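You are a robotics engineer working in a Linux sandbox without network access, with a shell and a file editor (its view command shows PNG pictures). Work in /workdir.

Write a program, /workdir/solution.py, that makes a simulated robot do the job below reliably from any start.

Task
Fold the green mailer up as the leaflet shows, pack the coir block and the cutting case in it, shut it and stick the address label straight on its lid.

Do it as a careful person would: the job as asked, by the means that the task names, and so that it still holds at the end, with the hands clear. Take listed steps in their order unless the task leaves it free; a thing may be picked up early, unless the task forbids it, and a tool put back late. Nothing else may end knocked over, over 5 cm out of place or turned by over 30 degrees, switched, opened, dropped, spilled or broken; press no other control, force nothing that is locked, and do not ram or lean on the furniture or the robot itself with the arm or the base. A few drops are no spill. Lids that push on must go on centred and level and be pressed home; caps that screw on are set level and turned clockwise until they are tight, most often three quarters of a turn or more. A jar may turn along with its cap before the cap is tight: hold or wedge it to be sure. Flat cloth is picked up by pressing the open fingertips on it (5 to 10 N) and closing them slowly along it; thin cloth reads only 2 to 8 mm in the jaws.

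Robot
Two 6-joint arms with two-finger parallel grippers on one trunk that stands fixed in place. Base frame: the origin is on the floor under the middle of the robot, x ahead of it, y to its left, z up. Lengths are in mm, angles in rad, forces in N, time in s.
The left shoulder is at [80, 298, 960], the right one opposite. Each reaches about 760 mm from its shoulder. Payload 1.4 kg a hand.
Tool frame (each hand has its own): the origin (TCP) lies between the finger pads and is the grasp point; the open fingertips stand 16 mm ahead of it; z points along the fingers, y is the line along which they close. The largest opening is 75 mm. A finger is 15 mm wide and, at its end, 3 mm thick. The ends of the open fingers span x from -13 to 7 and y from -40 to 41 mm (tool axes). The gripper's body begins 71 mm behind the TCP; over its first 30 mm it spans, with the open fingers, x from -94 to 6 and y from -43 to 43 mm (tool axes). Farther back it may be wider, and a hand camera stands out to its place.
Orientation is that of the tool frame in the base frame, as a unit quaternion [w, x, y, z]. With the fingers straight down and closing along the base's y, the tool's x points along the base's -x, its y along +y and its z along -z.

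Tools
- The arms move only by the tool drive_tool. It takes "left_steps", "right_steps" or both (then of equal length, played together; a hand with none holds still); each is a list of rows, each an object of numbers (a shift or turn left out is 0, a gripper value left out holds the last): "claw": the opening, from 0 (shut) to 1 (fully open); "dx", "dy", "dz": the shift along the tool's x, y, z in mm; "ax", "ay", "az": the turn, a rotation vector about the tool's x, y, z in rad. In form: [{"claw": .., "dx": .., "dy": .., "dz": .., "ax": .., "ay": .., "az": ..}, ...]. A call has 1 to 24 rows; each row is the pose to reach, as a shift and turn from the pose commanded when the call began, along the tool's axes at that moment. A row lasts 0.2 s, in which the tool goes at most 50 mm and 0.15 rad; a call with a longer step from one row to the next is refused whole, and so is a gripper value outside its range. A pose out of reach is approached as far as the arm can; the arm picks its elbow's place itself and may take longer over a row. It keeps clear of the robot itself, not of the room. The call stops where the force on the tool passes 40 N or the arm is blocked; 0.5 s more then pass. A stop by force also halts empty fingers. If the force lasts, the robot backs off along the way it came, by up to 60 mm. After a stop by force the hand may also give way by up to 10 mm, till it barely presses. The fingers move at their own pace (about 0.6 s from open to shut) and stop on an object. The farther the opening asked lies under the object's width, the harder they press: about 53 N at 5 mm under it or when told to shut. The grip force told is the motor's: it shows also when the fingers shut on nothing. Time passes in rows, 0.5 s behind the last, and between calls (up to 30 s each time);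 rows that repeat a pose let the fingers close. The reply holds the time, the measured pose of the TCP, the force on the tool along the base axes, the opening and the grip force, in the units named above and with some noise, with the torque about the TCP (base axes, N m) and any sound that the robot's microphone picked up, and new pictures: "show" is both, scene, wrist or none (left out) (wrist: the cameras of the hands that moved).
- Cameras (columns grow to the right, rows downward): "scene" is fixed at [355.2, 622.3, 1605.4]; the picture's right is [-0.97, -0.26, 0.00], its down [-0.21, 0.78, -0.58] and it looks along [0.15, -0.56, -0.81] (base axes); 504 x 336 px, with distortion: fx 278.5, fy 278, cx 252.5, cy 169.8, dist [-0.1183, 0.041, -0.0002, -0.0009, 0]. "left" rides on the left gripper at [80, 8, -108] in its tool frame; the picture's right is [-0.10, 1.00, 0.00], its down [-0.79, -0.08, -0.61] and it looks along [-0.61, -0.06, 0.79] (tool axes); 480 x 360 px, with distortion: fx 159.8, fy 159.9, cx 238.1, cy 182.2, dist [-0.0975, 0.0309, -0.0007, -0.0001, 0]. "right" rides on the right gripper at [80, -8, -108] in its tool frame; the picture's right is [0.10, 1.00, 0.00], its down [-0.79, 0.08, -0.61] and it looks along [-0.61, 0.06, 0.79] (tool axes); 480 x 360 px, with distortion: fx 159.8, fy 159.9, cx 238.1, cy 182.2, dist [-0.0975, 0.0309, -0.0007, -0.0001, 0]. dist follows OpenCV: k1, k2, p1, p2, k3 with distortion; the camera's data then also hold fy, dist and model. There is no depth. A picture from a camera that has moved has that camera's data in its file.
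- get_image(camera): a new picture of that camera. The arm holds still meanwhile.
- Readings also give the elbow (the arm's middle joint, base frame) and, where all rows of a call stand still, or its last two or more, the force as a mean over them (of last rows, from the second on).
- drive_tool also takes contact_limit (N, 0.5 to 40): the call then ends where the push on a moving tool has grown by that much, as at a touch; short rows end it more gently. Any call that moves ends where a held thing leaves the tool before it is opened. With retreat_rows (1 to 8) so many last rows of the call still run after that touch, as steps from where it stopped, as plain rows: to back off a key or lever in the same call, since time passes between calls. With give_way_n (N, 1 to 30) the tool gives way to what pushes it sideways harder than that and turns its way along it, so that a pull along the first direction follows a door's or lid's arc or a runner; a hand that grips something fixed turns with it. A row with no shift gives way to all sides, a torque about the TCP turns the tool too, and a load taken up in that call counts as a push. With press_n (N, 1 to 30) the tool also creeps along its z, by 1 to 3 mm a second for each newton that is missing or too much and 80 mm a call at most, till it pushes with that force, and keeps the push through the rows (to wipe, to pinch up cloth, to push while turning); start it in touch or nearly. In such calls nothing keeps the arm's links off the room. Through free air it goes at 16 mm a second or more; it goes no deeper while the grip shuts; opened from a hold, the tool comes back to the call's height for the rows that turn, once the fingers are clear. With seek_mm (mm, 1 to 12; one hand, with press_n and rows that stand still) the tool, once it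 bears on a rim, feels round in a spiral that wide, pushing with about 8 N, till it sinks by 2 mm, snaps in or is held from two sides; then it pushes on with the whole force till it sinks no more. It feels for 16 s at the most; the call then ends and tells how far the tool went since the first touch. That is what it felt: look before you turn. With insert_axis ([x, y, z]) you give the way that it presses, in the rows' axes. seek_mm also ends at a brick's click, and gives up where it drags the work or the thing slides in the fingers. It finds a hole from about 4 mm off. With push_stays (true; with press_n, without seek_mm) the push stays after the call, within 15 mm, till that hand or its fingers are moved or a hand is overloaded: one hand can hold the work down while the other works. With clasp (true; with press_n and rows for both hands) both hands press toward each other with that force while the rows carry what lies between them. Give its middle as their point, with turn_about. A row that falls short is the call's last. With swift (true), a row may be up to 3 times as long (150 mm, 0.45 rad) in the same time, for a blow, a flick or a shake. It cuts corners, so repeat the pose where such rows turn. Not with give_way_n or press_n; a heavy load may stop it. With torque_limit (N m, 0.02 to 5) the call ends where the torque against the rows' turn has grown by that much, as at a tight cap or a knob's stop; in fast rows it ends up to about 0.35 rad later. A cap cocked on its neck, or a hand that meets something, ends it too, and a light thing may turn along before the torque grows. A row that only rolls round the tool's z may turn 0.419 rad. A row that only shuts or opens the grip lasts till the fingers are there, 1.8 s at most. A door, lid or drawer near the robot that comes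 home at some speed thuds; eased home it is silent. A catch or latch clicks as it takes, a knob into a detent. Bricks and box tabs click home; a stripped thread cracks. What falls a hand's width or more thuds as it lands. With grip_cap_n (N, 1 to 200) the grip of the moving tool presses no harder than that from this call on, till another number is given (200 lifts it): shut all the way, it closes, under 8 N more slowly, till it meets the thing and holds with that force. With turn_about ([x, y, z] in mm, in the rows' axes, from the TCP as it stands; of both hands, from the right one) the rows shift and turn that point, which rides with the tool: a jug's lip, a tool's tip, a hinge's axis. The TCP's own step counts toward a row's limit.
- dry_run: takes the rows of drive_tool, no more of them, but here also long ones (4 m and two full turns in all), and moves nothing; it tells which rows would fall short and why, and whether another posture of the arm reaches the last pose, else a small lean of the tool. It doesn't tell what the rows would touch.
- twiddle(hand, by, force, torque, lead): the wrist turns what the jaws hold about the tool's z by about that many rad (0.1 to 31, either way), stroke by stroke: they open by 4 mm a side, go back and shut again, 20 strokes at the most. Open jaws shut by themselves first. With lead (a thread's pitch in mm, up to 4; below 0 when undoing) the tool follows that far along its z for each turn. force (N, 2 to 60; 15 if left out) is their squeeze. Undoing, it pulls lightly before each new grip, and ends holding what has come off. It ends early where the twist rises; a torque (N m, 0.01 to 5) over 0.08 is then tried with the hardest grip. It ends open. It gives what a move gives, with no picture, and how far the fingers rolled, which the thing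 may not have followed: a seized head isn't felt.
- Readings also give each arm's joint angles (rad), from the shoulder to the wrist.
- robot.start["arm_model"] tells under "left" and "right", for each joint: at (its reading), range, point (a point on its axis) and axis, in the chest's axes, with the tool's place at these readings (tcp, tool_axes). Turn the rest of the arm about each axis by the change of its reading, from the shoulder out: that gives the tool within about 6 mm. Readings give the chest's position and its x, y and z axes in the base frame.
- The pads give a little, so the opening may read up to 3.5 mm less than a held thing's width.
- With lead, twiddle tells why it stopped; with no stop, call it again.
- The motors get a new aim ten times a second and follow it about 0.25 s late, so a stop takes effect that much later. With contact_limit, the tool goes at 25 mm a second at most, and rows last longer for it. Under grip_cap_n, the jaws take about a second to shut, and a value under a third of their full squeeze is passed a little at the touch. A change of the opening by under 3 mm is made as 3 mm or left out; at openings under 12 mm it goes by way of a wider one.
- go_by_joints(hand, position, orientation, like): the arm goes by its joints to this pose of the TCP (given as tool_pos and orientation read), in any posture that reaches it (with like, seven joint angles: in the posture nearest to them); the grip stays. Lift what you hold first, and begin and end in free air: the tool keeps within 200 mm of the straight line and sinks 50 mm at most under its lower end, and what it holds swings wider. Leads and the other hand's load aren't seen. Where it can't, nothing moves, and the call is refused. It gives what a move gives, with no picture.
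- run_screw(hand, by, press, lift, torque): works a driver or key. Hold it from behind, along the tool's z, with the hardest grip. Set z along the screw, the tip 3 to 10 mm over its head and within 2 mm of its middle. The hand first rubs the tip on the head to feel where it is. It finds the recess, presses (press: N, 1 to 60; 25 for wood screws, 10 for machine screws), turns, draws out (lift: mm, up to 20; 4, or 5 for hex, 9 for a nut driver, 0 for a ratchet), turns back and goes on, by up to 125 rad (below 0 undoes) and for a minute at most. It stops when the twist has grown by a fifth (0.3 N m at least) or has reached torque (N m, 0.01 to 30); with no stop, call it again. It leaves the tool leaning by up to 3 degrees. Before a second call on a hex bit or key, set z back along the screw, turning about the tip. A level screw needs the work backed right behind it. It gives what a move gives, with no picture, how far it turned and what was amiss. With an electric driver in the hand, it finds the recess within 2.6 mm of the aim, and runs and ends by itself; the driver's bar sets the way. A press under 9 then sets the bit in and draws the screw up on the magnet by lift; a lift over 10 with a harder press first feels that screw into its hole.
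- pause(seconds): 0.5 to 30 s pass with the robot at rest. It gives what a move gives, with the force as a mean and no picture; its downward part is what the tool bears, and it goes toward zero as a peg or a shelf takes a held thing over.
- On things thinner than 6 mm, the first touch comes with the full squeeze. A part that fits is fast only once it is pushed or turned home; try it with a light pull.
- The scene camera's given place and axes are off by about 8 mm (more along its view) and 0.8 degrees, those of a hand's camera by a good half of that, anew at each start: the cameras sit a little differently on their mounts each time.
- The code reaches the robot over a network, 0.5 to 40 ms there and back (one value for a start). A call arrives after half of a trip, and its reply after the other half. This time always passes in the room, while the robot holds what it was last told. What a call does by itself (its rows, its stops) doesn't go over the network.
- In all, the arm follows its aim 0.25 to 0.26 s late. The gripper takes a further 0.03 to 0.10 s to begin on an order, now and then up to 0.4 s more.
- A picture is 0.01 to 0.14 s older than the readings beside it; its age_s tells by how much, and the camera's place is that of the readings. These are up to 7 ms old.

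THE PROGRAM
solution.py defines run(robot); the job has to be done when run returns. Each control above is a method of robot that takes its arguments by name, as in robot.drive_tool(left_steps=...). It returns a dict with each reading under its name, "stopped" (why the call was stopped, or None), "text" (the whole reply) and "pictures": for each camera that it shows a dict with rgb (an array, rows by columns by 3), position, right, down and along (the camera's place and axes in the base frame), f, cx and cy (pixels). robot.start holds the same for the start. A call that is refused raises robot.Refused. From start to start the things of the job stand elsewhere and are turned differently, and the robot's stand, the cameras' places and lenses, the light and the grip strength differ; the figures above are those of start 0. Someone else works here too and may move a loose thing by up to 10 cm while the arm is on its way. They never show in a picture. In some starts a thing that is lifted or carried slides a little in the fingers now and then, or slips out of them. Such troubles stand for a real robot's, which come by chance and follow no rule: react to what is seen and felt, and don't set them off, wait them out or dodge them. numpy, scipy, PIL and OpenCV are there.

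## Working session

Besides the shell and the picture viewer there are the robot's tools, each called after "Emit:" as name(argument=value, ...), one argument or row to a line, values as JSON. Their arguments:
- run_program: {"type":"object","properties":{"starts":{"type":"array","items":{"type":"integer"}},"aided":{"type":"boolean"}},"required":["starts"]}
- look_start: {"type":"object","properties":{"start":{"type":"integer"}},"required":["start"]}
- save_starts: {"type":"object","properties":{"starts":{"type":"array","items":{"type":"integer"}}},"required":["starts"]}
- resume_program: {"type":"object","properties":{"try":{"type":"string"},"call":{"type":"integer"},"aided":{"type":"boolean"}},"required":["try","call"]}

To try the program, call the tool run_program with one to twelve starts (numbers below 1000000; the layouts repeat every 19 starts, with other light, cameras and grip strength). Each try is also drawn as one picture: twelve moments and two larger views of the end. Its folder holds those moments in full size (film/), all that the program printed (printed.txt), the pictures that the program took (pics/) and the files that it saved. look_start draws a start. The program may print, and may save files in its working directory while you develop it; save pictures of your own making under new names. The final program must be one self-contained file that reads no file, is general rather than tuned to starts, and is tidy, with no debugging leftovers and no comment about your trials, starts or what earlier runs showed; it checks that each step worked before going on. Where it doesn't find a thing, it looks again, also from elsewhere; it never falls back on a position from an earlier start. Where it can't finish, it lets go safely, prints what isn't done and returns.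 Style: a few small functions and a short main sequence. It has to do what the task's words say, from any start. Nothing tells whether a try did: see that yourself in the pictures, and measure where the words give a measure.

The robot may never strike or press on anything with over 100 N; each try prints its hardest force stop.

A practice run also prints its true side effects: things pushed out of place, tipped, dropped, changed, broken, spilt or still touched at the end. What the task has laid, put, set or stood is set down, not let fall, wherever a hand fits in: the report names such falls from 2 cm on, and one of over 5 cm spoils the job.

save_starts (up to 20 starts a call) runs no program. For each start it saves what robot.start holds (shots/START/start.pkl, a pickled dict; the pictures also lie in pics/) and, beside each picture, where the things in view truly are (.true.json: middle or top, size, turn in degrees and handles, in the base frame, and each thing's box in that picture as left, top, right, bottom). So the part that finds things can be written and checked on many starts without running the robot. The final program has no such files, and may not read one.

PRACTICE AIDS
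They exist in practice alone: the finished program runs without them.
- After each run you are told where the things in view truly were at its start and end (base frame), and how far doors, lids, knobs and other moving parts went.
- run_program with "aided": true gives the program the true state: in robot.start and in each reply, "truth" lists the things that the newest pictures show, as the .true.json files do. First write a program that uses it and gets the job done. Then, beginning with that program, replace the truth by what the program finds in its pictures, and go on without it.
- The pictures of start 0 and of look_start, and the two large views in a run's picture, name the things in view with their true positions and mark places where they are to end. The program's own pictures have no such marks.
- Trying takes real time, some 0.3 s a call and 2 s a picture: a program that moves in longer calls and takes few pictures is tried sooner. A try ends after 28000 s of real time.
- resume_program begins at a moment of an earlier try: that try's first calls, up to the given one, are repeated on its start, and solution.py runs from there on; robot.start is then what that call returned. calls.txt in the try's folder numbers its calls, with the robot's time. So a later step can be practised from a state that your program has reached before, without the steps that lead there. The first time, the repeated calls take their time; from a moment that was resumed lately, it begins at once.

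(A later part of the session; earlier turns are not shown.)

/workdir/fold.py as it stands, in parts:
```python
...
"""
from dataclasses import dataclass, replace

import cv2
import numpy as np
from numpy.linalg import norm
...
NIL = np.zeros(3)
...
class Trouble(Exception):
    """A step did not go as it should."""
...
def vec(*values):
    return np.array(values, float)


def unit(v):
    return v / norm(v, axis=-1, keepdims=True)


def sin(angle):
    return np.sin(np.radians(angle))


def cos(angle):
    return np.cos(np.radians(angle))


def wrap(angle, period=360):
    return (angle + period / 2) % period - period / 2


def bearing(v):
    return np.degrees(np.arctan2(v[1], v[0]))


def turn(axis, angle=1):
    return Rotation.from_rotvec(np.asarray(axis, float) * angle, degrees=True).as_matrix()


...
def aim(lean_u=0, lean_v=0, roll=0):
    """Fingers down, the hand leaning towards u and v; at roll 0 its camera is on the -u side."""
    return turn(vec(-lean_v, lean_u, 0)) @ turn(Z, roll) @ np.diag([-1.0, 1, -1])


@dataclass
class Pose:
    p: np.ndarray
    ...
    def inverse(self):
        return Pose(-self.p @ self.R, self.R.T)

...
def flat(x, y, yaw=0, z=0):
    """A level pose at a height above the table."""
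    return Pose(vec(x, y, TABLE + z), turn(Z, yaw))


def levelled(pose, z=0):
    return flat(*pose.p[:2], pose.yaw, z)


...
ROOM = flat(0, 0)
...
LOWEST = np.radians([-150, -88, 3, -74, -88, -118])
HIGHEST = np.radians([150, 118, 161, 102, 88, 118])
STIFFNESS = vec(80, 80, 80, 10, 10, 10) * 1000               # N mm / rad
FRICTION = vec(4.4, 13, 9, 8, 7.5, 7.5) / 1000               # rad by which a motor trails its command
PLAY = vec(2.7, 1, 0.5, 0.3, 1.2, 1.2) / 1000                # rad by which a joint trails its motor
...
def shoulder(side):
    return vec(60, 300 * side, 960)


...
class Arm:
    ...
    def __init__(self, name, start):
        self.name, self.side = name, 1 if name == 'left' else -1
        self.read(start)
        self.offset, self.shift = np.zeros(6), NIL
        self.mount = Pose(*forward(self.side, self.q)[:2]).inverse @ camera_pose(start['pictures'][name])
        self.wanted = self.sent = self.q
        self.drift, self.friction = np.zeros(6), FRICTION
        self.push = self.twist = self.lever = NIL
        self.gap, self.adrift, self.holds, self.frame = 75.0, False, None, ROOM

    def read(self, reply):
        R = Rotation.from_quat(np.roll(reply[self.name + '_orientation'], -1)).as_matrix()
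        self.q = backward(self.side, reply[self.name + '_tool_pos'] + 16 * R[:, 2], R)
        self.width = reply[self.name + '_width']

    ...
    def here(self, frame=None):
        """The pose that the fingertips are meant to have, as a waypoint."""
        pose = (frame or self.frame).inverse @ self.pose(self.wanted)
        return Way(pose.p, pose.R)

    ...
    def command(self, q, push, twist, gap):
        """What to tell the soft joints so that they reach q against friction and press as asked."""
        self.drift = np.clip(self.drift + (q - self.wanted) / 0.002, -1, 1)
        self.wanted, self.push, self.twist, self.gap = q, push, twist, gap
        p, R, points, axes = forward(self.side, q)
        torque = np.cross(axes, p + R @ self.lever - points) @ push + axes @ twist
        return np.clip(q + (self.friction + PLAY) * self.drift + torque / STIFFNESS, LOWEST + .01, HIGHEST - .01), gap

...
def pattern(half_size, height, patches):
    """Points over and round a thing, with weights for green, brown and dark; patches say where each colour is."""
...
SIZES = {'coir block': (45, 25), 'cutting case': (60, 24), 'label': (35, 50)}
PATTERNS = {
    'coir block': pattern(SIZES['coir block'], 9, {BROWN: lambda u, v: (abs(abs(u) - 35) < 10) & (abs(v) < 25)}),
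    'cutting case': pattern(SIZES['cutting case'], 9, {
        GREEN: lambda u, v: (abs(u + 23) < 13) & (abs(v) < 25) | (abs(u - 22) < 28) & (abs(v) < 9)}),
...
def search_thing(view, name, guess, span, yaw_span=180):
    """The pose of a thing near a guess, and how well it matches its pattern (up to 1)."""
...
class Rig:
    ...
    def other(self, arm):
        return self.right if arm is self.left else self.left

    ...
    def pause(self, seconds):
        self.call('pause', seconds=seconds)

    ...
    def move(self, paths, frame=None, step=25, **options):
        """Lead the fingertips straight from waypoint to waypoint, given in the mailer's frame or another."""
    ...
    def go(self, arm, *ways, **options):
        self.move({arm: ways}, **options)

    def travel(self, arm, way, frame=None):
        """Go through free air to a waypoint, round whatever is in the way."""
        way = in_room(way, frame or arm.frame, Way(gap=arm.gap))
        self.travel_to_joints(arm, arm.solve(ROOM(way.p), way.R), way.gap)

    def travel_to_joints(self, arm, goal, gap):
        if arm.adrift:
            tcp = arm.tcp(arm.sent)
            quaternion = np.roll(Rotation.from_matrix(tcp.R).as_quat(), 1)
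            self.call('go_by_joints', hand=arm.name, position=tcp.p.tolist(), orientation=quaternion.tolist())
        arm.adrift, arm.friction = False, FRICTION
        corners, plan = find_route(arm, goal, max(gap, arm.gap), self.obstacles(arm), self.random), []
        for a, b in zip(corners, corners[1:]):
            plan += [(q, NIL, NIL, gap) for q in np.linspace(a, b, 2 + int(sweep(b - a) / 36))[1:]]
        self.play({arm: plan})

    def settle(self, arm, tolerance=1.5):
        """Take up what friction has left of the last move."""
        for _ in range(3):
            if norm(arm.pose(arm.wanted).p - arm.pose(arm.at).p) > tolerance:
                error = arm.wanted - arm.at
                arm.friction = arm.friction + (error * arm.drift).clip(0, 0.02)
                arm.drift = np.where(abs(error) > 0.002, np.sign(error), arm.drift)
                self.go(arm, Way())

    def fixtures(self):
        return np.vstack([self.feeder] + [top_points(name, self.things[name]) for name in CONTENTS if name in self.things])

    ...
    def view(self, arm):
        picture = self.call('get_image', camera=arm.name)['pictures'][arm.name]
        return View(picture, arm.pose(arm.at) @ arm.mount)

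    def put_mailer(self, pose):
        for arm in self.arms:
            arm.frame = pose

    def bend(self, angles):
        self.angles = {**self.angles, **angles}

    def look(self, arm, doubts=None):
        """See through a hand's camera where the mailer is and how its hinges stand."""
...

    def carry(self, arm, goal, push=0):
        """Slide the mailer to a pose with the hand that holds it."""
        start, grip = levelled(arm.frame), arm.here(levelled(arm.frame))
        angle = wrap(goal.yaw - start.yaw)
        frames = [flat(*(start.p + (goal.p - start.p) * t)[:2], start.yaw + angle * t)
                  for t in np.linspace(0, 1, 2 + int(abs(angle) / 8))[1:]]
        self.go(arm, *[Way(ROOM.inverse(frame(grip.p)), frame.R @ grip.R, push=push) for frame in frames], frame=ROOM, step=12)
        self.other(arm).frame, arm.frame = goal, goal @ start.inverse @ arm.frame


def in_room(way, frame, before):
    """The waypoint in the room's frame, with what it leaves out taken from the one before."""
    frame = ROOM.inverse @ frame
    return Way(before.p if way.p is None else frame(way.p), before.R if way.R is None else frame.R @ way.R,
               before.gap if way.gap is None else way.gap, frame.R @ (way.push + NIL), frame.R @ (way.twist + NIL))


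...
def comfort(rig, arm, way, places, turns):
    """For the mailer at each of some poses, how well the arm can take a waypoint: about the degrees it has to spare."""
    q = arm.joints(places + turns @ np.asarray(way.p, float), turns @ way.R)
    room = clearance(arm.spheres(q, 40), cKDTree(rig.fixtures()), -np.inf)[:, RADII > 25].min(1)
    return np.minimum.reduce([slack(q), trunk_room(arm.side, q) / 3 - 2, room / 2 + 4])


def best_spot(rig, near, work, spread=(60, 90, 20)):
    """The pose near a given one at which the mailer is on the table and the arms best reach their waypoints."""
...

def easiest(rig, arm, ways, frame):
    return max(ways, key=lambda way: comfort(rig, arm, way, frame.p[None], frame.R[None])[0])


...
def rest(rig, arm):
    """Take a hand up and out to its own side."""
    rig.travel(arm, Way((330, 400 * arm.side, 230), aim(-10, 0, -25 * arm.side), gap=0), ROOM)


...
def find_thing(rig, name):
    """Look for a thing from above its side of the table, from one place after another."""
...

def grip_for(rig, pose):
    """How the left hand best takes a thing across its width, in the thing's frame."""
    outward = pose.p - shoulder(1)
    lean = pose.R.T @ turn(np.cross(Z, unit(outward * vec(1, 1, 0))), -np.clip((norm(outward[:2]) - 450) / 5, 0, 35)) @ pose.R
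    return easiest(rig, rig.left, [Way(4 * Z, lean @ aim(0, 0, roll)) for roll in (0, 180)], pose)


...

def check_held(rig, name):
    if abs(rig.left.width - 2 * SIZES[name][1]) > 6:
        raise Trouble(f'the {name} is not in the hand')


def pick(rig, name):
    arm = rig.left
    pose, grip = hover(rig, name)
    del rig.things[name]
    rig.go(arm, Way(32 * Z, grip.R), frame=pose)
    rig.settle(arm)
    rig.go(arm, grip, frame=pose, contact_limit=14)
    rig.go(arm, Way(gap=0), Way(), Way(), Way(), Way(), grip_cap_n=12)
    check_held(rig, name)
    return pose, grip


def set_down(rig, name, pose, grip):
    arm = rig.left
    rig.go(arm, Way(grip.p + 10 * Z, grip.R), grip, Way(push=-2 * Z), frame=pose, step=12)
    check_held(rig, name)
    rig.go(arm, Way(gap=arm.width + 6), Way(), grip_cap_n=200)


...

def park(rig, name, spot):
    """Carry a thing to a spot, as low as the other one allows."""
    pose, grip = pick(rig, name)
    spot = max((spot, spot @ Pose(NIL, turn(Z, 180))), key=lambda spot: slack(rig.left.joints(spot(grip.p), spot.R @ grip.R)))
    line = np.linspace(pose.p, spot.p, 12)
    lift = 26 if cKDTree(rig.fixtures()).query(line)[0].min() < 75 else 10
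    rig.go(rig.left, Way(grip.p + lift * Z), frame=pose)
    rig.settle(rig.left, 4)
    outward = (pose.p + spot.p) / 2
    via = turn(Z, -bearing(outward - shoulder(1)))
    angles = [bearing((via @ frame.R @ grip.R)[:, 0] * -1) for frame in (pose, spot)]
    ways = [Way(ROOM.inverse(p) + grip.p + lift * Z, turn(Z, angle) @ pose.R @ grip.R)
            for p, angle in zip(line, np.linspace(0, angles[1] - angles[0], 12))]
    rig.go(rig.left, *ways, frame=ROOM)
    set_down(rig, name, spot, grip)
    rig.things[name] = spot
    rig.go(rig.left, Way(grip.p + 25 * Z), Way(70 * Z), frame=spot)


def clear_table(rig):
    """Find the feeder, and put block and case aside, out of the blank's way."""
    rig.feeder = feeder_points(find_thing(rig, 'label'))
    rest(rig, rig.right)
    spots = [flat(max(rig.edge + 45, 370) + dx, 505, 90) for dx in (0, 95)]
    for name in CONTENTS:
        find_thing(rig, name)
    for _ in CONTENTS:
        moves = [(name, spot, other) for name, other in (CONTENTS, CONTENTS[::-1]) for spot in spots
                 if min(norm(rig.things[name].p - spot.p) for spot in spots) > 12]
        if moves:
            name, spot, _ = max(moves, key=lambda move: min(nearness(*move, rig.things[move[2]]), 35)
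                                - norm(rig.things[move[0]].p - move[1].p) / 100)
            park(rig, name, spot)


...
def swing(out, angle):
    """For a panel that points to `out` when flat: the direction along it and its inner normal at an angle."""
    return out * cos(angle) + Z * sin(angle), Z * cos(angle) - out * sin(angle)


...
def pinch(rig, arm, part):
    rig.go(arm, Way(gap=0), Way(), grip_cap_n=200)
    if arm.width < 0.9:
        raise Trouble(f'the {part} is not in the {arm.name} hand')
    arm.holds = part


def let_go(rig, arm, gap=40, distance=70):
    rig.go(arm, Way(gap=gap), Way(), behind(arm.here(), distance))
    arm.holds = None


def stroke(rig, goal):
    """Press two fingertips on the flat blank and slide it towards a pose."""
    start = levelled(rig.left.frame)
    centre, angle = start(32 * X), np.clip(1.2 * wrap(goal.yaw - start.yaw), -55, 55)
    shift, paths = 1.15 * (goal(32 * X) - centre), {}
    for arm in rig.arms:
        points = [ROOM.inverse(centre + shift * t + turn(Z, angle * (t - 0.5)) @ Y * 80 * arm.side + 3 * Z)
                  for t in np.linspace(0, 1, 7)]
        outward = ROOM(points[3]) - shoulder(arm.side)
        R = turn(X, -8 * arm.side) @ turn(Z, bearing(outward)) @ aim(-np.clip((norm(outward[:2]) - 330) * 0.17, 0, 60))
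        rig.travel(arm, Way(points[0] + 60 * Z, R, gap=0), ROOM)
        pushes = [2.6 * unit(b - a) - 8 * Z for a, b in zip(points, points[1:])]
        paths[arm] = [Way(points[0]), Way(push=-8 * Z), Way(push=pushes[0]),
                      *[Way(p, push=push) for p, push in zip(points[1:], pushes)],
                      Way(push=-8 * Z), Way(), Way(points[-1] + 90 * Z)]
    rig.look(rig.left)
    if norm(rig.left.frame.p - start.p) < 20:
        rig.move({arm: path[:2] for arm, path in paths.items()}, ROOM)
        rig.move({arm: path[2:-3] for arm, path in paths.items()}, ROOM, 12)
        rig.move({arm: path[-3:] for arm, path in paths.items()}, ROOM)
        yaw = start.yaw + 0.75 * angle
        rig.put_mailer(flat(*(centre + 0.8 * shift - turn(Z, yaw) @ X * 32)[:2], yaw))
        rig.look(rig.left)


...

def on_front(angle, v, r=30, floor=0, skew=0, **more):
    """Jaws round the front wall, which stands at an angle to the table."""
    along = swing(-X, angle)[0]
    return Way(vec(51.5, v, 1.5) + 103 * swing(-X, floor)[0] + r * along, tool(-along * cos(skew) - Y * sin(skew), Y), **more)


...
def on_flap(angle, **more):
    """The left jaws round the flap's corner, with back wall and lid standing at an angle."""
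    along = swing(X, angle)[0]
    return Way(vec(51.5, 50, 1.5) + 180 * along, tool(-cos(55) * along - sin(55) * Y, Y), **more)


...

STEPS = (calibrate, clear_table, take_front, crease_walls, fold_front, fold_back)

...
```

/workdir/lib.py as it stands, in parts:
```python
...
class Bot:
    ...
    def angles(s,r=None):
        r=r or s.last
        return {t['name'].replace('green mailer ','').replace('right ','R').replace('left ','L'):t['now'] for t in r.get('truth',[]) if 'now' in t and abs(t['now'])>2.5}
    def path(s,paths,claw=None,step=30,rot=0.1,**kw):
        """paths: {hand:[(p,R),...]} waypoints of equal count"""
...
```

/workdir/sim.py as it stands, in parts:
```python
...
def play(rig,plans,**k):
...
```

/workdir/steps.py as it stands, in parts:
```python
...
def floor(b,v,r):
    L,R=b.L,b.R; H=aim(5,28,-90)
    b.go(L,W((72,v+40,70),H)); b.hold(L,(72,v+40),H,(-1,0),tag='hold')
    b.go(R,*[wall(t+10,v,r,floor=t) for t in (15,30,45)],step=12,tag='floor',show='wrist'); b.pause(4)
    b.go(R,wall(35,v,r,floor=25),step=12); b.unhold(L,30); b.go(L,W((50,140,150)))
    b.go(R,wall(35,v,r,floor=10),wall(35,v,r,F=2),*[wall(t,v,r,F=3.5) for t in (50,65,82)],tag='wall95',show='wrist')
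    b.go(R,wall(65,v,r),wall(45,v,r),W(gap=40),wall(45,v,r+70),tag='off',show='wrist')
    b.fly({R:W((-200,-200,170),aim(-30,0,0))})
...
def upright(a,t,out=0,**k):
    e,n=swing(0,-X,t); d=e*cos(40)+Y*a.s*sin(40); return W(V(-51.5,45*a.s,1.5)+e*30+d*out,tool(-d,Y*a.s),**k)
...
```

```bash
cd /workdir; for r in 045 048 051 052 053 057 059 062 064; do echo "#### $r"; sed -n '/^def \(main\|run\|job\)/,$p' runs/${r}_start0/solution.py | tail -22 | cut -c1-260; done
```

```text
#### 045
def run(robot):
    b=Rig(robot); b.load('/workdir/runs/042_start0/s5.pkl')
    b.go(b.L,W()); b.C=V(425,140,735); b.M=Rz(24); b.go(b.L,grip(83),grip(83,N=7),tag='hold'); b.sync('right')
    b.ang=dict(front=82,back=82); b.skip=('Rbear','Rfear','flap')
    ear(b,b.R,1,82); ear(b,b.R,-1,82); seat(b,b.R); b.go(b.L,grip(90,N=5)); b.sync('right'); b.save('s7')
    b.ang=dict(front=82,back=88,Rbear=85,Rfear=85); b.skip=('flap',)
    side(b,b.R,b.L,grip(90)); b.save('s8')
#### 048
def run(robot):
    b=Rig(robot); b.load('/workdir/runs/046_start0/107.pkl'); a=b.R; s=-1
    b.ang=dict(front=84,back=88); b.skip=()
    b.go(a,W((0,92*s,20),aim(-41),gap=12),W((20,92*s,16)),step=6,tag='lean',show='wrist')
    b.go(a,W((20,92*s,7),aim(-41),gap=10),W(),step=6,tag='g9',show='wrist')
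    a.lever=V(6,0,-85)
    for l in (44,47):
        b.go(a,W((20,92*s,7),aim(-l)),W(),tag='l%d'%l,show='wrist')
    for N in (5,10,15,18):
        b.go(a,W(F=-Z*N),tag='N%d'%N,show='wrist')
#### 051
def run(robot):
    b=Rig(robot); b.load('/workdir/runs/048_start0/112.pkl'); L,R=b.L,b.R; s=-1
    b.ang=dict(front=88,back=90); b.skip=(); L.qc=pickle.load(open('/workdir/runs/046_start0/106.pkl','rb'))[0]['left']['q']
    b.go(R,W(),W((5,92*s,20),aim(-38),gap=24),tag='eased',show='wrist'); R.lever=V(0,0,0)
    b.sync('right'); b.go(R,grab(R),W(gap=0),W(),W(F=-Z*3),tag='grab',show='wrist')
    b.go(L,W(gap=40),W()); b.back(L,80,tag='free',show='wrist')
    b.fly({L:W((0,260,200),aim(-20,30,60))})
    b.C=V(430,110,735); b.M=Rz(-6); b.go(R,grab(R),grab(R,F=-Z*8),step=12,tag='carry',show='wrist'); b.sync('right','left')
    b.save('s9')
    ear(b,L,-1,89); ear(b,L,1,90); b.save('s10')
#### 052
def run(robot):
    b=Rig(robot); b.load('/workdir/runs/051_start0/135.pkl'); L,R=b.L,b.R
    b.ang=dict(front=88,back=90); b.skip=()
    b.sync('left')
    side(b,L,R,grab(R),tilt=8,lift=8); b.save('s11')
#### 053
def run(robot):
    b=Rig(robot); b.load('/workdir/runs/051_start0/s9.pkl'); L,R=b.L,b.R
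    b.ang=dict(front=88,back=90); b.skip=()
    ear(b,L,1,90,top=154); ear(b,L,-1,89,top=150); b.save('s10')
    b.sync('left')
    side(b,L,R,grab(R),tilt=8,lift=8); b.save('s11')
#### 057
def run(robot):
    b=Rig(robot); b.load('/workdir/runs/055_start0/146.pkl'); L,R=b.L,b.R
    b.ang=dict(front=88,back=90); b.skip=()
    b.sync('left'); click(b,L); b.save('s11')
#### 059
def run(robot):
    b=Rig(robot); b.load('/workdir/runs/057_start0/s11.pkl'); L,R=b.L,b.R
    b.ang=dict(front=88,back=90,**{s+k:90 for s in 'LR' for k in('outer','top','inner','fear','bear')}); b.skip=()
    b.sync('left'); b.go(L,grab(L),W(gap=0),W(),tag='grab')
    b.go(R,W(gap=36),W()); b.back(R,100); b.go(R,W((-80,-280,140),aim(-20,0,20)))
    carry(b,L,grab(L),(440,170),-105,tag='carry',show='wrist'); b.sync('left')
    b.go(L,W(gap=36),W()); b.back(L,50); b.go(L,W((-110,80,100),aim(-10,0,40)),tag='off')
    b.truth.update({'coir block':dict(centre=(461,426),yaw=-86),'cutting case':dict(centre=(566,416),yaw=76)})
    pack(b,L,'coir block',3,50); pack(b,L,'cutting case',20,48); b.save('s12')
    b.go(L,W((-110,80,100),aim(-10,0,40),gap=36)); g=grab(L); b.go(L,W(g['p']-g['R'][:,2]*50,g['R']),g,tag='grab'); b.go(L,W(gap=0),W())
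    carry(b,L,grab(L),(455,10),2,tag='carry',show='both'); b.sync('left'); b.save('s13')
#### 062
def run(robot):
    b=Rig(robot); b.load('/workdir/runs/057_start0/s11.pkl'); L,R=b.L,b.R
    b.ang=dict(front=88,back=90,**{s+k:90 for s in 'LR' for k in('outer','top','inner','fear','bear')}); b.skip=()
    b.sync('left'); b.go(L,grab(L),W(gap=0),W(),tag='grab')
    b.go(R,W(gap=36),W()); b.back(R,100); b.go(R,W((-80,-240,140),aim(-20,0,20)))
    carry(b,L,grab(L),(455,10),2,tag='carry'); b.sync('left'); b.save('s13')
    wing(b,R,55); b.pause(6); b.save('s14')
    b.skip=('Rwing','Lwing'); b.go(L,W(gap=36),W()); b.back(L,80); b.go(L,W((-60,190,120)))
    wing(b,L,70); b.pause(6); b.save('s15')
    b.go(R,W(gap=14),W()); b.back(R,70,tag='off',show='both')
#### 064
def run(robot):
    b=Rig(robot); b.load('/workdir/runs/063_start0/184.pkl'); L,R=b.L,b.R
    b.ang=dict(front=88,back=90,**{s+k:90 for s in 'LR' for k in('outer','top','inner','fear','bear')}); b.skip=('Rwing','Lwing','lid','flap')
    b.sync("left"); shut(b,70)
```

```bash
cd /workdir; for r in 066 068 069 070; do echo "#### $r"; sed -n '/^def shut/,$p' runs/${r}_start0/solution.py | tail -n +15 | cut -c1-260; done; grep -n "def grip" -A2 runs/045_start0/solution.py | cut -c1-200;  grep -n "def W\b\|^def W(" -A3 mot2.py | cut -c1-200; grep -n "def R[xyz]\|def aim" -A1 lib.py mot2.py kin2.py | cut -c1-200; grep -n "def back" -A2 mot2.py | cut -c1-200
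```

```text
#### 066
#### 068
#### 069
#### 070
11:def W(p=None,R=None,F=(0,0,0),gap=None,T=(0,0,0)): return dict(p=p,R=R,F=np.array(F,float),gap=gap,T=np.array(T,float))
12-class Arm:
13-    def __init__(s,h,st):
14-        s.h=h; s.s=1 if h=='left' else -1; s.off=np.zeros(6); s.B=np.eye(3); s.t=np.zeros(3); s.read(st)
lib.py:9:def Rx(a): return rv([np.radians(a),0,0])
lib.py:10:def Ry(a): return rv([0,np.radians(a),0])
lib.py:11:def Rz(a): return rv([0,0,np.radians(a)])
lib.py-12-def V(*a): return np.array(a,float)
--
mot2.py:10:def aim(lu=0,lv=0,yaw=0): return rv(np.radians([-lv,lu,0]))@Rz(yaw)@DOWN
mot2.py-11-def W(p=None,R=None,F=(0,0,0),gap=None,T=(0,0,0)): return dict(p=p,R=R,F=np.array(F,float),gap=gap,T=np.array(T,float))
112:    def back(s,a,d,**kw):
113-        """draw back along the tool"""
114-        return s.go(a,W(),W(s.here(a)-d*(s.M.T@a.goal[1])[:,2]),**kw)
```

View /workdir/runs/070_start0/film.png

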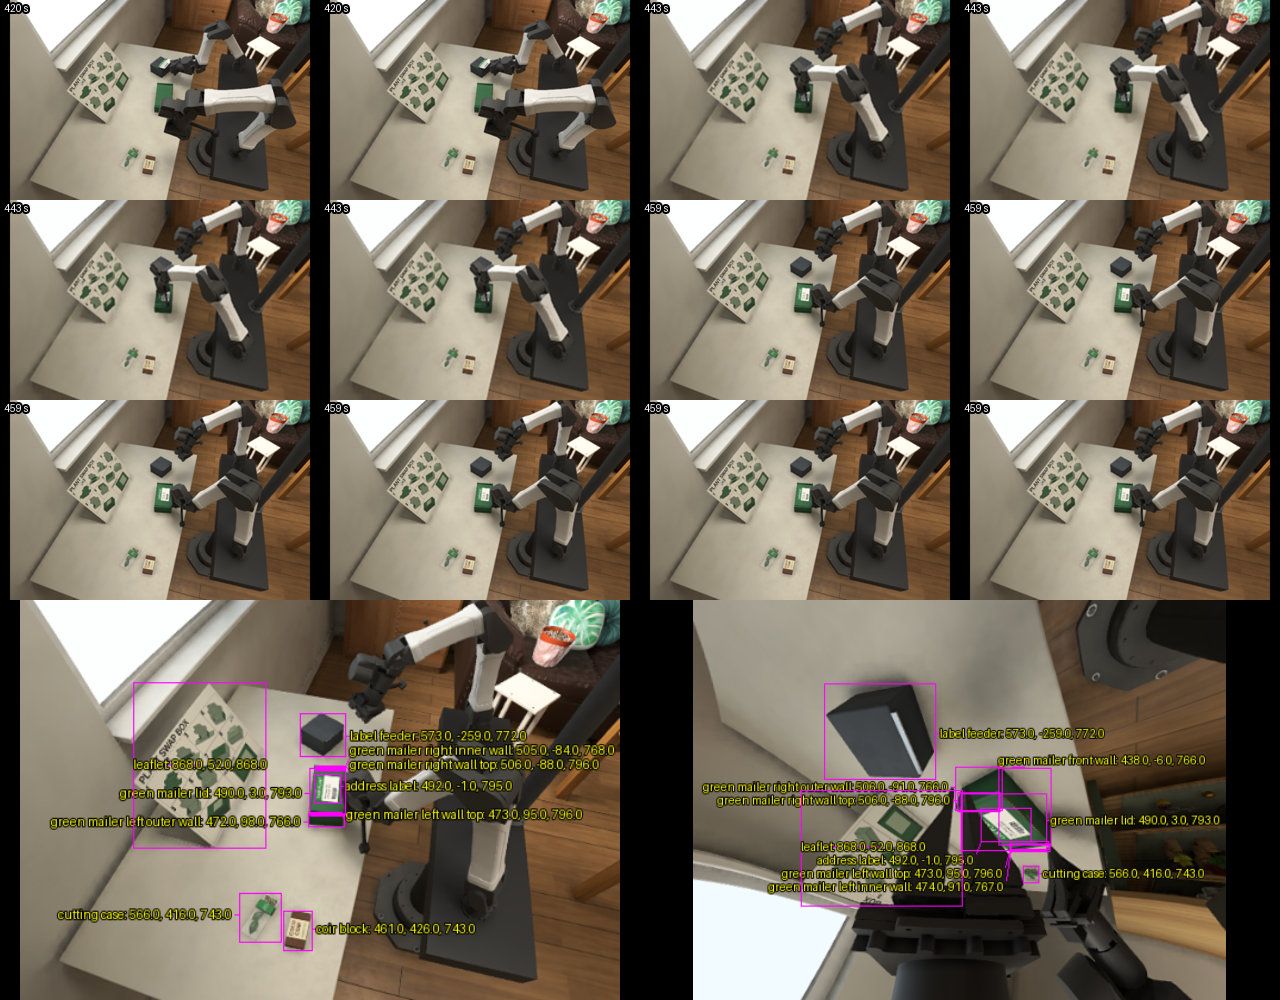

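```bash
cd /workdir; for r in 068 069 070; do echo "#### $r"; tail -16 runs/${r}_start0/solution.py | cut -c1-260; done; grep -n "^def grip" -A2 steps.py | cut -c1-200; grep -n "def sync" -A12 mot2.py | cut -c1-200
```

```text
#### 068
import sys
sys.path.insert(0,'/workdir')
from steps import *
def tell(b): b.p([(t['centre'],t['yaw'],t['tilt'],t['foot_top_z']) for t in b.truth.values() if 'label' in t['name']])
def run(robot):
    b=Rig(robot); b.load('/workdir/runs/066_start0/203.pkl'); L,R=b.L,b.R
    Q=aim(-75,0,90); p=V(-20,-41,0)
    b.go(R,W(p-Q[:,2]*50,Q,gap=20),W(p),step=10,tag='in',show='wrist')
    b.go(R,W(gap=0),W(),tag='shut',show='wrist'); tell(b)
    for d in((0,0,5),(2,0,11),(6,0,18),(10,3,26),(14,6,36),(18,10,48)): b.go(R,W(p+d),step=4,tag='lift',show='wrist'); tell(b)
#### 069
import sys
sys.path.insert(0,'/workdir')
from steps import *
def tell(b): b.p([(b.loc(V(*t['centre'])),t['yaw'],t['tilt'],t['foot_top_z']) for t in b.truth.values() if 'address' in t['name']])
def run(robot):
    b=Rig(robot); b.load('/workdir/runs/068_start0/211.pkl'); L,R=b.L,b.R
    b.ang=dict(front=88,back=90,lid=91,flap=88,Lwing=100,Rwing=100,**{s+k:90 for s in 'LR' for k in('outer','top','inner','fear','bear')}); b.skip=()
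    b.go(R,W((-10,-20,70))); b.M=Rz(10); b.C=V(488,4,735)
    Q=aim(-77,0,90); p=V(-19,-41,0); H=aim(-10,25,-70)
    b.go(R,W(p+Z*120,Q),W(p+Z*90),tag='over',show='wrist'); tell(b)
    b.fly({L:W((15,10,150),H,gap=0)},tag='look',show='wrist'); tell(b)
    for z in (80,72,66): b.go(R,W(p+Z*z),step=4,tag='down'); b.pic('left'); tell(b)
    b.go(L,W((15,0,85)),W((15,0,66)),W(F=-Z*8),tag='press',show='wrist'); tell(b)
    b.go(R,W(p+Z*68,gap=8),W(),tag='open',show='wrist'); b.pic('left'); tell(b)
    for d in (10,25,50): b.go(R,W(p+Z*68-Q[:,2]*d),step=5,tag='out',show='wrist'); b.pic('left'); tell(b)
    b.unhold(L,60,tag='up',show='wrist'); tell(b)
#### 070
import sys
sys.path.insert(0,'/workdir')
from steps import *
def tell(b): b.p([(b.loc(V(*t['centre'])),t['yaw'],t['tilt'],t['foot_top_z']) for t in b.truth.values() if 'address' in t['name']])
def run(robot):
    b=Rig(robot); b.load('/workdir/runs/069_start0/226.pkl'); L,R=b.L,b.R
    b.go(R,W((-55,-70,110),aim(-60,0,90))); b.fly({R:W((-100,-200,170),aim(-20,0,40))})
    b.unhold(L,20,tag='up',show='wrist'); tell(b)
    for p in ((-5,0),(-25,0),(-25,-40),(-25,38),(25,38),(25,-40)):
        b.go(L,W((*p,80)),W((*p,62)),W(F=-Z*6),W(),W((*p,80)),tag='dab',show='wrist'); tell(b)
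    b.go(L,W((-60,60,90),aim(-20,50,-70)),show='both'); tell(b)
24:def grip(t,F=0,out=0,gap=None,N=0):
25-    e,n=swing(0,X,t); d=cos(55)*e+sin(55)*Y; return W(V(51.5,50,1.5)+e*180+d*out,tool(-d,Y),F=F*n-N*e,gap=gap)
26-def back(b,t0):
133:    def sync(s,*cams,dry=None):
134-        """box pose from truth"""
135-        if s.dry:
136-            if dry: s.C=V(*dry[:2],735); s.M=Rz(dry[2])
137-            return
138-        s.truth={}
139-        for c in cams or('scene',): s.pic(c)
140-        T=s.truth
141-        yaw=[np.arctan2(*(np.array(T[k]['axis'])[[1,0]]*g))+o for k,g,o in (('left outer wall',1,0),('right outer wall',-1,0),('front wall',1,-np.pi/2),('back wall',-1,-np.pi/2)) if k in T]
142-        loc={'left outer wall':(0,95.7),'right outer wall':(0,-95.7),'front wall':(-51.5,0),'back wall':(51.5,0)}
143-        M=rv([0,0,np.angle(np.exp(1j*np.array(yaw)).sum())])
144-        c=[np.array(T[k]['pivot'])-M@V(*loc[k],0) for k in loc if k in T]+([np.array(T['green mailer']['centre'])] if 'green mailer' in T else [])
145-        s.M=M; s.C=np.r_[np.mean(c,0)[:2],735]; s.p('sync',s.C,np.degrees(lg(M)[2]).round(1))
```

```bash
cd /workdir; python3 - <<'E'
import re
def sub(f,a,b):
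    s=open(f).read(); assert a in s,(f,a); open(f,'w').write(s.replace(a,b,1))
def cut(f,a,b,new):
    s=open(f).read(); i=s.index(a); j=s.index(b,i); open(f,'w').write(s[:i]+new+s[j:])
open('ed.py','w').write('''def sub(f,a,b):
    f='/workdir/src/'+[n for n in __import__('os').listdir('/workdir/src') if n.startswith(f)][0]; s=open(f).read(); assert s.count(a)==1,(f,a,s.count(a)); open(f,'w').write(s.replace(a,b,1))
def cut(f,a,b,new):
    f='/workdir/src/'+[n for n in __import__('os').listdir('/workdir/src') if n.startswith(f)][0]; s=open(f).read(); i=s.index(a); j=s.index(b,i+1) if b else len(s); open(f,'w').write(s[:i]+new+s[j:])
''')
E
python3 - <<'E'
import sys; sys.path.insert(0,'/workdir')
from ed import *
sub('1','from dataclasses import dataclass, replace\n','from dataclasses import dataclass, replace\nfrom functools import partial\nfrom itertools import product\n')
sub('2',"self.drift, self.friction = np.zeros(6), FRICTION","self.drift = self.trim = np.zeros(6)")
sub('2',"        return np.clip(q + (self.friction + PLAY) * self.drift + torque / STIFFNESS, LOWEST + .01, HIGHEST - .01), gap",
"        q = q + (FRICTION + PLAY) * self.drift + self.trim + torque / STIFFNESS\n        return np.clip(q, LOWEST + .01, HIGHEST - .01), gap")
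sub('4',"arm.adrift, arm.friction = False, FRICTION","arm.adrift, arm.trim = False, np.zeros(6)")
cut('4',"    def settle(","    def fixtures(",'''    def settle(self, arm):
        """Take up what friction and sag have left of the last move."""
        arm.trim = arm.trim + (arm.wanted - arm.at).clip(-0.03, 0.03)
        self.play({arm: [(arm.wanted, arm.push, arm.twist, arm.gap)]})

''')
sub('4','''def easiest(rig, arm, ways, frame):
    return max(ways, key=lambda way: comfort(rig, arm, way, frame.p[None], frame.R[None])[0])
''','''def ease(rig, arm, way, *frames):
    return comfort(rig, arm, way, np.array([frame.p for frame in frames]), np.array([frame.R for frame in frames])).min()


def easiest(rig, arm, ways, frame):
    return max(ways, key=lambda way: ease(rig, arm, way, frame))
''')
cut('4',"    def carry(","def in_room(",'''    def carry(self, arm, goal, push=0):
        """Slide the mailer to a pose with the hand that holds it."""
        start, grip = levelled(arm.frame), arm.here(levelled(arm.frame))
        frames = [part_way(start, goal, t) for t in np.linspace(0, 1, 2 + int(abs(wrap(goal.yaw - start.yaw)) / 8))[1:]]
        self.go(arm, *[Way(ROOM.inverse(frame(grip.p)), frame.R @ grip.R, push=push) for frame in frames], frame=ROOM, step=12)
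        self.other(arm).frame, arm.frame = goal, goal @ start.inverse @ arm.frame


''')
sub('1','''@dataclass
class Way:''','''def part_way(start, goal, share):
    return Pose(start.p + (goal.p - start.p) * share, turn(Z, wrap(goal.yaw - start.yaw) * share) @ start.R)


@dataclass
class Way:''')
cut('7',"def stroke(","def on_front(",'''MIDDLE = Pose(32 * X, np.eye(3))
FAR_PAIRS = [((0, 150), (0, -150)), ((-80, 115), (80, -115)), ((80, 115), (-80, -115)),
             ((-80, 115), (160, -105)), ((160, 105), (-80, -115)), ((232, 0), (-85, 0))]


def outstretched(arm, p):
    """The easiest way for a hand to point down at a place."""
    outward = p - shoulder(arm.side)
    return turn(Z, bearing(outward)) @ aim(-np.clip((norm(outward[:2]) - 330) * 0.17, 0, 60))


def plan_stroke(rig, start, goal):
    """How far towards a goal two fingertips far apart can take the blank: its end pose and their tracks."""
    def plan(pair, share):
        frames = [part_way(start @ MIDDLE, goal @ MIDDLE, t) @ MIDDLE.inverse for t in np.linspace(0, share, 7)]
        tracks = {arm: np.array([frame((*point, 3)) for frame in frames]) for arm, point in zip(rig.arms, pair)}
        spare = [min(ease(rig, arm, Way(NIL, outstretched(arm, track[3])), *[Pose(p, np.eye(3)) for p in track[::3]]),
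                     track[:, 0].min() - rig.edge - 15) for arm, track in tracks.items()]
        apart = (tracks[rig.left] - tracks[rig.right])[:, 1].min()
        return min(*spare, (apart - 120) / 5, 8) + 6 * share + apart / 300, frames[-1], tracks

    return max((plan(pair[::order], share) for pair, order, share in product(FAR_PAIRS, (1, -1), (1.05, .75, .5, .3))),
               key=lambda plan: plan[0])[1:]


def stroke(rig, goal):
    """Press two fingertips on the flat blank and slide it towards a pose."""
    start, paths = levelled(rig.left.frame), {}
    end, tracks = plan_stroke(rig, start, goal)
    for arm, track in tracks.items():
        points = ROOM.inverse(track)
        rig.travel(arm, Way(points[0] + 60 * Z, outstretched(arm, track[3]), gap=0), ROOM)
        pushes = [4 * unit(b - a) - 8 * Z for a, b in zip(points, points[1:])]
        paths[arm] = [Way(points[0]), Way(push=-8 * Z), Way(push=pushes[0]),
                      *[Way(p, push=push) for p, push in zip(points[1:], pushes)],
                      Way(push=-8 * Z), Way(), Way(points[-1] + 90 * Z)]
    rig.look(rig.left)
    if norm(rig.left.frame.p - start.p) < 20:
        rig.move({arm: path[:2] for arm, path in paths.items()}, ROOM)
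        rig.move({arm: path[2:-3] for arm, path in paths.items()}, ROOM, 12)
        rig.move({arm: path[-3:] for arm, path in paths.items()}, ROOM)
        rig.put_mailer(part_way(start, end, 0.85))
        rig.look(rig.left)


def slide_blank(rig, goal):
    """Turn the blank where there is room for that, then bring it to its goal."""
    middle = vec(max(rig.edge + 115, 410), np.clip(rig.feeder[:, 1].max() + 260, 70, 170))
    for _ in range(16):
        now = rig.left.frame
        angle, miss = wrap(goal.yaw - now.yaw), goal.p - now.p
        if abs(angle) < 6 and abs(miss[0]) < 8 and abs(miss[1]) < 18:
            return
        if abs(angle) < 40:
            stroke(rig, goal @ Pose(NIL, turn(Z, np.clip(angle, -5, 5))))
        else:
            room = norm((now @ MIDDLE).p[:2] - middle) < 60
            stroke(rig, flat(*middle, now.yaw + room * np.clip(angle, -55, 55)) @ MIDDLE.inverse)
    raise Trouble('the blank would not slide')


''')
cut('6',"def grip_for(","def check_held(",'''def grip_for(rig, *poses):
    """How the left hand best takes a thing across its width and holds it at some poses, in the thing's frame."""
    def grip(pitch, cant, roll):
        way = Way((4 + 30 * sin(abs(cant))) * Z, turn(X, cant) @ aim(pitch, 0, roll))
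        return min(ease(rig, rig.left, way, *poses), 7) - abs(pitch) / 12 - abs(cant) / 3, way

    return max((grip(*angles) for angles in product(range(-30, 31, 6), (0, -6, 6, -12, 12), (0, 180))), key=lambda g: g[0])


def hover(rig, name, goal):
    """Bring the open left hand right over a thing; return the thing's pose and the grip for it."""
    for _ in range(4):
        guess = rig.things.get(name) or find_thing(rig, name)
        grip = grip_for(rig, guess, goal(guess))[1]
        rig.travel(rig.left, Way(60 * Z, grip.R, gap=72), guess)
        pose, score = search_thing(rig.view(rig.left), name, guess, 64)
        rig.things[name] = pose if score > 0.55 else find_thing(rig, name)
        if score > 0.55 and norm(pose.p - guess.p) < 15 and abs(wrap(pose.yaw - guess.yaw, 180)) < 15:
            return flat(*pose.p[:2], guess.yaw + wrap(pose.yaw - guess.yaw, 180)), grip
    raise Trouble(f'the {name} could not be made out')


''')
cut('6',"def pick(","def set_down(",'''def pick(rig, name, goal):
    """Take a thing so that it can be brought to the pose that `goal` gives for it."""
    arm = rig.left
    pose, grip = hover(rig, name, goal)
    del rig.things[name]
    rig.go(arm, Way(32 * Z, grip.R), frame=pose)
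    rig.settle(arm)
    rig.go(arm, grip, frame=pose, step=12)
    if pose.inverse(arm.pose(arm.at).p)[2] > grip.p[2] + 7:
        raise Trouble(f'the fingers did not get round the {name}')
    rig.go(arm, Way(gap=0), Way(), Way(), Way(), Way(), grip_cap_n=12)
    check_held(rig, name)
    return pose, grip


''')
cut('6',"def park(","def clear_table(",'''def park(rig, name, spot):
    """Carry a thing to a spot, as low as the other one allows."""
    def goal(pose):
        return max((spot, spot @ Pose(NIL, turn(Z, 180))), key=lambda goal: grip_for(rig, pose, goal)[0])

    pose, grip = pick(rig, name, goal)
    spot, line = goal(pose), np.linspace(pose.p, spot.p, 12)
    lift = 28 if cKDTree(rig.fixtures()).query(line)[0].min() < 75 else 12
    rig.go(rig.left, Way(grip.p + lift * Z), frame=pose)
    rig.settle(rig.left)
    via = turn(Z, -bearing(line[6] - shoulder(1)))
    rolls = [bearing(via @ frame.R @ grip.R @ -X) for frame in (pose, spot)]
    ways = [Way(ROOM.inverse(p) + grip.p + lift * Z, turn(Z, angle) @ pose.R @ grip.R)
            for p, angle in zip(line, np.linspace(0, rolls[1] - rolls[0], 12))]
    rig.go(rig.left, *ways, frame=ROOM)
    set_down(rig, name, spot, grip)
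    rig.things[name] = spot
    rig.go(rig.left, Way(grip.p + 25 * Z), Way(70 * Z), frame=spot)


''')
sub('3',"""    'coir block': pattern(SIZES['coir block'], 9,""","""    'coir block': pattern(SIZES['coir block'], 13,""")
sub('3',"""pattern(SIZES['cutting case'], 9,""","""pattern(SIZES['cutting case'], 13,""")
open('/workdir/src/8_sides.py','w').write('''# ---------------------------------------------------------------- ears and side walls

def on_ear(arm, end, wall, angle, r=38, up=0, off=5, force=0):
    """The shut fingertips behind an ear of the front wall (end -1) or the back wall (end 1)."""
    s, (along, inward) = arm.side, swing(end * X, wall)
    ear, normal = s * Y * cos(angle) + inward * sin(angle), inward * cos(angle) - s * Y * sin(angle)
    leans = ((-35, -22, -21), (32, 32, 22), (55, 68, 80)) if end > 0 else ((-35, -12, 0), (25, 30, 28), (60, 70, 75))
    lean_u, lean_v, roll = (np.interp(angle, (0, 90, 150), values) for values in leans)
    return Way(vec(51.5 * end, 92.4 * s, 1.5 + up) + 14 * along + r * ear - off * normal,
               aim(lean_u, lean_v * s, roll * s), 0, force * normal)


def fold_ear(rig, arm, wall):
    """Sweep an ear far into the box, so that it springs back to square."""
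    end, name = 1 if wall == 'back' else -1, f'{arm.name} {wall} ear'
    rig.travel(arm, on_ear(arm, end, rig.angles[wall], -5, 100, 90, 14))
    rig.look(arm)
    way = partial(on_ear, arm, end, rig.angles[wall])
    rig.go(arm, way(-5, 60, 15, 14), way(-5, off=14))
    rig.go(arm, *[way(angle, force=2 if angle < 30 else 1.2) for angle in (0, 25, 50, 70, 90, 110, 130, 152 + 2 * end)], step=10)
    rig.pause(4)
    rig.go(arm, way(125, force=1), way(100), way(80), way(80, up=70, off=40), step=12)
    rig.bend({name: 88})


def before_front(arm, angle, up=0, **more):
    along, inward = swing(-X, angle)
    return Way(vec(-51.5, 55 * arm.side, 1.5 + up) + 40 * along - 5 * inward, aim(-30, 20 * arm.side, -90 * arm.side), **more)


def seat_front(rig, arm):
    """Push the front wall upright."""
    rig.travel(arm, before_front(arm, 50, 70, gap=0))
    rig.go(arm, before_front(arm, 55), before_front(arm, 91, push=1.5 * X), step=8)
    rig.go(arm, before_front(arm, 60), before_front(arm, 60, 70), step=10)


def side_tool(arm, angle):
    return turn(X, -arm.side * np.interp(angle, (0, 90, 150), (48, 25, 0)))


def beside(arm, v, z):
    return Way(vec(-5, v * arm.side, z), side_tool(arm, 0) @ aim(-30), gap=0)


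def under_side(arm, angle):
    """The shut fingertips under the end of a side panel, which stands at an angle."""
    along, inward = swing(arm.side * Y, angle)
    p = vec(-5, 95.7 * arm.side, 1.5) + 106 * along - (4 + 17 * np.tan(np.radians(max(47 - angle, 0)))) * inward
    return Way(p, side_tool(arm, angle) @ aim(-30), push=1.6 * inward)


def fork(arm, angle, gap=None):
    """One finger leads the inner wall over to an angle, while the other keeps outside the outer wall."""
    s, (along, inward) = arm.side, swing(arm.side * Y, angle)
    finger = vec(np.interp(angle, (155, 195), (-5, 26)), 94 * s, 62) + 43 * along - 3 * inward
    gap = np.interp(angle, (195, 230, 255), (118, 106, 100)) - finger[1] * s if gap is None else gap
    return Way(finger + s * Y * gap / 2, side_tool(arm, angle) @ aim(-np.interp(angle, (155, 195), (30, 44))), gap,
               3.5 * (inward if angle < 180 else -Z * cos(angle - 180)))


def astride(arm, z, u=26, lean=44, **more):
    """The jaws astride a side wall."""
    return Way(vec(u, 92 * arm.side, z), aim(-lean), **more)


def tilted_up(holder, hold):
    """The holding hand's waypoint that lifts the far side panel off the table."""
    pivot, R = 100 * holder.side * Y, turn(X, -8 * holder.side)
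    return Way(pivot + R @ (hold.p - pivot) + (26 if holder.holds == 'flap' else 8) * Z, R @ hold.R)


def roll_side(rig, arm):
    """Raise a side panel and roll it over the ears."""
    holder = rig.other(arm)
    hold = holder.here()
    rig.travel(arm, beside(arm, 250, 60))
    rig.look(arm)
    rig.go(holder, Way(push=-Z), tilted_up(holder, hold))
    rig.go(arm, beside(arm, 245, 12), beside(arm, 200, 10), step=12)
    rig.go(holder, hold, Way(push=-8 * Z), step=10)
    rig.go(arm, *[under_side(arm, angle) for angle in (12, 25, 40, 55, 70, 88)], step=12)
    rig.go(arm, *[fork(arm, angle, 0) for angle in (100, 115, 130, 150)], step=8)
    rig.go(arm, fork(arm, 155, 30), *[fork(arm, angle) for angle in (160, 180, 195)], step=8)
    rig.bend({f'{arm.name} outer': 88, f'{arm.name} top': 60, f'{arm.name} inner': 47})
    rig.look(arm, {f'{arm.name} top': 20, f'{arm.name} inner': 20})
    rig.go(arm, *[fork(arm, angle) for angle in (210, 225, 240)], step=8)
    rig.bend({f'{arm.name} {part}': 90 for part in ('outer', 'top', 'inner')})


def lock_side(rig, arm):
    """Pinch the side wall and press its top down till the tab clicks into the floor."""
    rig.go(arm, Way(vec(26, 90 * arm.side, 22), gap=24), astride(arm, 22, gap=12), Way(gap=0), step=8, grip_cap_n=200)
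    rig.go(arm, Way(), Way(), grip_cap_n=4)
    rig.heard = ''
    rig.go(arm, astride(arm, 11), step=4)
    arm.lever = vec(6, 0, -77)
    for force in (5, 10, 15):
        rig.go(arm, Way(push=-force * Z))
    rig.go(arm, Way(push=-3 * Z, gap=24), Way(), astride(arm, 25, 20), grip_cap_n=200)
    arm.lever = NIL
    if 'click' not in rig.heard:
        raise Trouble(f'the {arm.name} side wall did not click')


def on_wall(arm, **more):
    return astride(arm, 30, -5, 36, **more)


def side_work(arm):
    return ([on_ear(arm, end, 85, angle) for end in (-1, 1) for angle in (0, 90, 150)]
            + [beside(arm, 250, 12), under_side(arm, 45), under_side(arm, 88), fork(arm, 150), fork(arm, 195), astride(arm, 11)])


def fold_right(rig):
    """Fold in the right ears and roll the right side wall, while the left hand holds the flap."""
    left, right = rig.arms
    work = {right: side_work(right) + [before_front(right, 55)], left: [on_flap(83), tilted_up(left, on_flap(90))]}
    rig.carry(left, best_spot(rig, flat(425, 140, 24), work))
    rig.go(left, on_flap(83), on_flap(83, push=-7 * Z))
    rig.bend({'back': 83})
    for wall in ('back', 'front'):
        fold_ear(rig, right, wall)
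    seat_front(rig, right)
    rig.go(left, on_flap(90, push=-5 * Z))
    rig.bend({'back': 89})
    roll_side(rig, right)
    lock_side(rig, right)
    rig.go(right, on_wall(right))
    pinch(rig, right, 'wall')


def fold_left(rig):
    """Fold in the left ears and roll the left side wall, while the right hand holds the right one."""
    left, right = rig.arms
    let_go(rig, left, distance=80)
    rig.travel(left, Way((0, 260, 200), aim(-20, 30, 60)))
    work = {left: side_work(left), right: [on_wall(right), tilted_up(right, on_wall(right))]}
    rig.carry(right, best_spot(rig, flat(430, 110, -6), work))
    rig.go(right, Way(push=-8 * Z))
    for wall in ('back', 'front'):
        fold_ear(rig, left, wall)
    roll_side(rig, left)
    lock_side(rig, left)
    rig.go(left, on_wall(left))
    pinch(rig, left, 'wall')
    let_go(rig, right, 36, 100)
    rest(rig, right)


''')
sub('9','fold_front, fold_back)','fold_front, fold_back, fold_right, fold_left)')
E
./build; time SP=1 ./sim.py all 2>&1 | cut -c1-190
```

```text
0 TROUBLE the right side wall did not click ['fold_right:1323', 'lock_side:1298']
0 338 450,80,58 450,80,58 466,50,65 413,215,20
1 TROUBLE the right side wall did not click ['fold_right:1323', 'lock_side:1298']
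1 285 397,80,58 426,80,54 454,50,65 365,200,40
2 TROUBLE the right side wall did not click ['fold_right:1323', 'lock_side:1298']
2 240 352,95,62 462,95,58 442,50,65 425,140,24
3 TROUBLE the right side wall did not click ['fold_right:1323', 'lock_side:1298']
3 295 407,65,62 450,80,58 454,50,65 425,140,24
4 TROUBLE the right side wall did not click ['fold_right:1323', 'lock_side:1298']
4 325 437,125,58 450,125,46 466,35,69 437,185,24
5 TROUBLE the right side wall did not click ['fold_right:1323', 'lock_side:1298']
5 295 407,95,58 450,95,54 466,50,65 413,155,20
6 TROUBLE the right side wall did not click ['fold_right:1323', 'lock_side:1298']
6 325 437,110,54 426,110,54 466,50,65 425,170,32
7 TROUBLE the right side wall did not click ['fold_right:1323', 'lock_side:1298']
7 384 496,80,58 462,80,58 466,50,65 461,170,16
8 TROUBLE the left arm cannot reach [547. 435. 770.] ['clear_table:986', 'park:967', 'go:660']
8 290
9 TROUBLE the right side wall did not click ['fold_right:1323', 'lock_side:1298']
9 270 382,80,58 450,80,58 466,50,65 425,140,24
10 TROUBLE the right side wall did not click ['fold_right:1323', 'lock_side:1298']
10 240 352,80,62 450,80,58 454,50,69 425,140,24
11 TROUBLE the right side wall did not click ['fold_right:1323', 'lock_side:1298']
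11 290 402,80,58 438,80,58 454,50,69 389,170,32
12 TROUBLE the right side wall did not click ['fold_right:1323', 'lock_side:1298']
12 334 446,80,58 450,80,58 466,50,69 425,140,24
13 TROUBLE the right side wall did not click ['fold_right:1323', 'lock_side:1298']
13 345 457,110,50 426,95,54 466,50,65 425,200,20
14 TROUBLE the right side wall did not click ['fold_right:1323', 'lock_side:1298']
14 275 387,80,58 450,80,58 430,50,65 425,140,24
15 TROUBLE the right side wall did not click ['fold_right:1323', 'lock_side:1298']
15 225 337,80,70 462,80,58 454,50,65 425,140,24
16 TROUBLE the right side wall did not click ['fold_right:1323', 'lock_side:1298']
16 315 427,80,58 450,80,58 478,50,61 425,140,24
17 TROUBLE the right side wall did not click ['fold_right:1323', 'lock_side:1298']
17 280 392,80,58 450,80,58 442,35,69 425,140,24
18 TROUBLE the right side wall did not click ['fold_right:1323', 'lock_side:1298']
18 245 357,140,74 450,140,58 454,50,65 425,200,24
travel:665<find_thing:892 rslack 0:2j3 1:2j3 2:2j3 4:2j3 7:2j3 9:2j3 10:2j3 11:2j3 12:2j3
park:970<clear_table:986 lfix 0:11tip+ 1:12tip+ 2:12tip+ 3:11tip+ 4:11tip+ 5:10tip- 6:12tip+ 7:11tip+ 7:12tip+
fold_front:1158<<module>:77 llow 0:12 1:12 2:12 3:12 4:12 5:12 6:12 7:12 9:12
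travel:665<fold_back:1176 rslack 0:2j2 9:2j2 11:2j2 16:2j2
travel:665<press:998 rslack 0:2j2 9:2j2 11:2j2 16:2j2
roll_side:1278<fold_right:1322 rslack 0:2j2
take_front:1104<<module>:77 llow 1:1 2:-40 3:1 5:-40 9:-40 10:-40 14:-9 15:-40 17:-9
take_front:1107<<module>:77 llow 1:8 2:-33 3:8 5:-33 9:-33 10:-33 14:-2 15:-33 17:-2
travel:665<find_thing:892 lslack 2:2j3 2:2j3 14:2j3 14:2j3 17:2j3 17:2j3
take_front:1103<<module>:77 llow 2:-18 5:-18 9:-18 10:-18 14:13 15:-18 17:13 18:-18
travel:665<hover:914 lslack 3:2j2 4:2j2 7:2j2 13:2j2 14:2j3 16:3j2
pick:932<park:958 lslack 4:2j2
settle:681<pick:933 lslack 4:2j2
park:961<clear_table:986 lslack 4:2j2 13:2j2
settle:681<park:962 lslack 4:2j2 13:2j2
park:967<clear_table:986 lslack 4:2j2 13:2j2
take_front:1109<<module>:77 rfix 4:11motor
pick:934<park:958 lfix 5:11fin-
park:967<clear_table:986 lfix 5:10tip+
travel:665<take_front:1097 rfix 13:10fin-
take_front:1105<<module>:77 rfix 13:10plate
travel:665<take_front:1102 ltrunk 15:5
take_front:1103<<module>:77 ltrunk 15:8
take_front:1107<<module>:77 ltrunk 15:5
travel:665<crease_walls:1127 ltrunk 15:15
real	1m28.784s
user	1m27.840s
sys	0m0.944s
```

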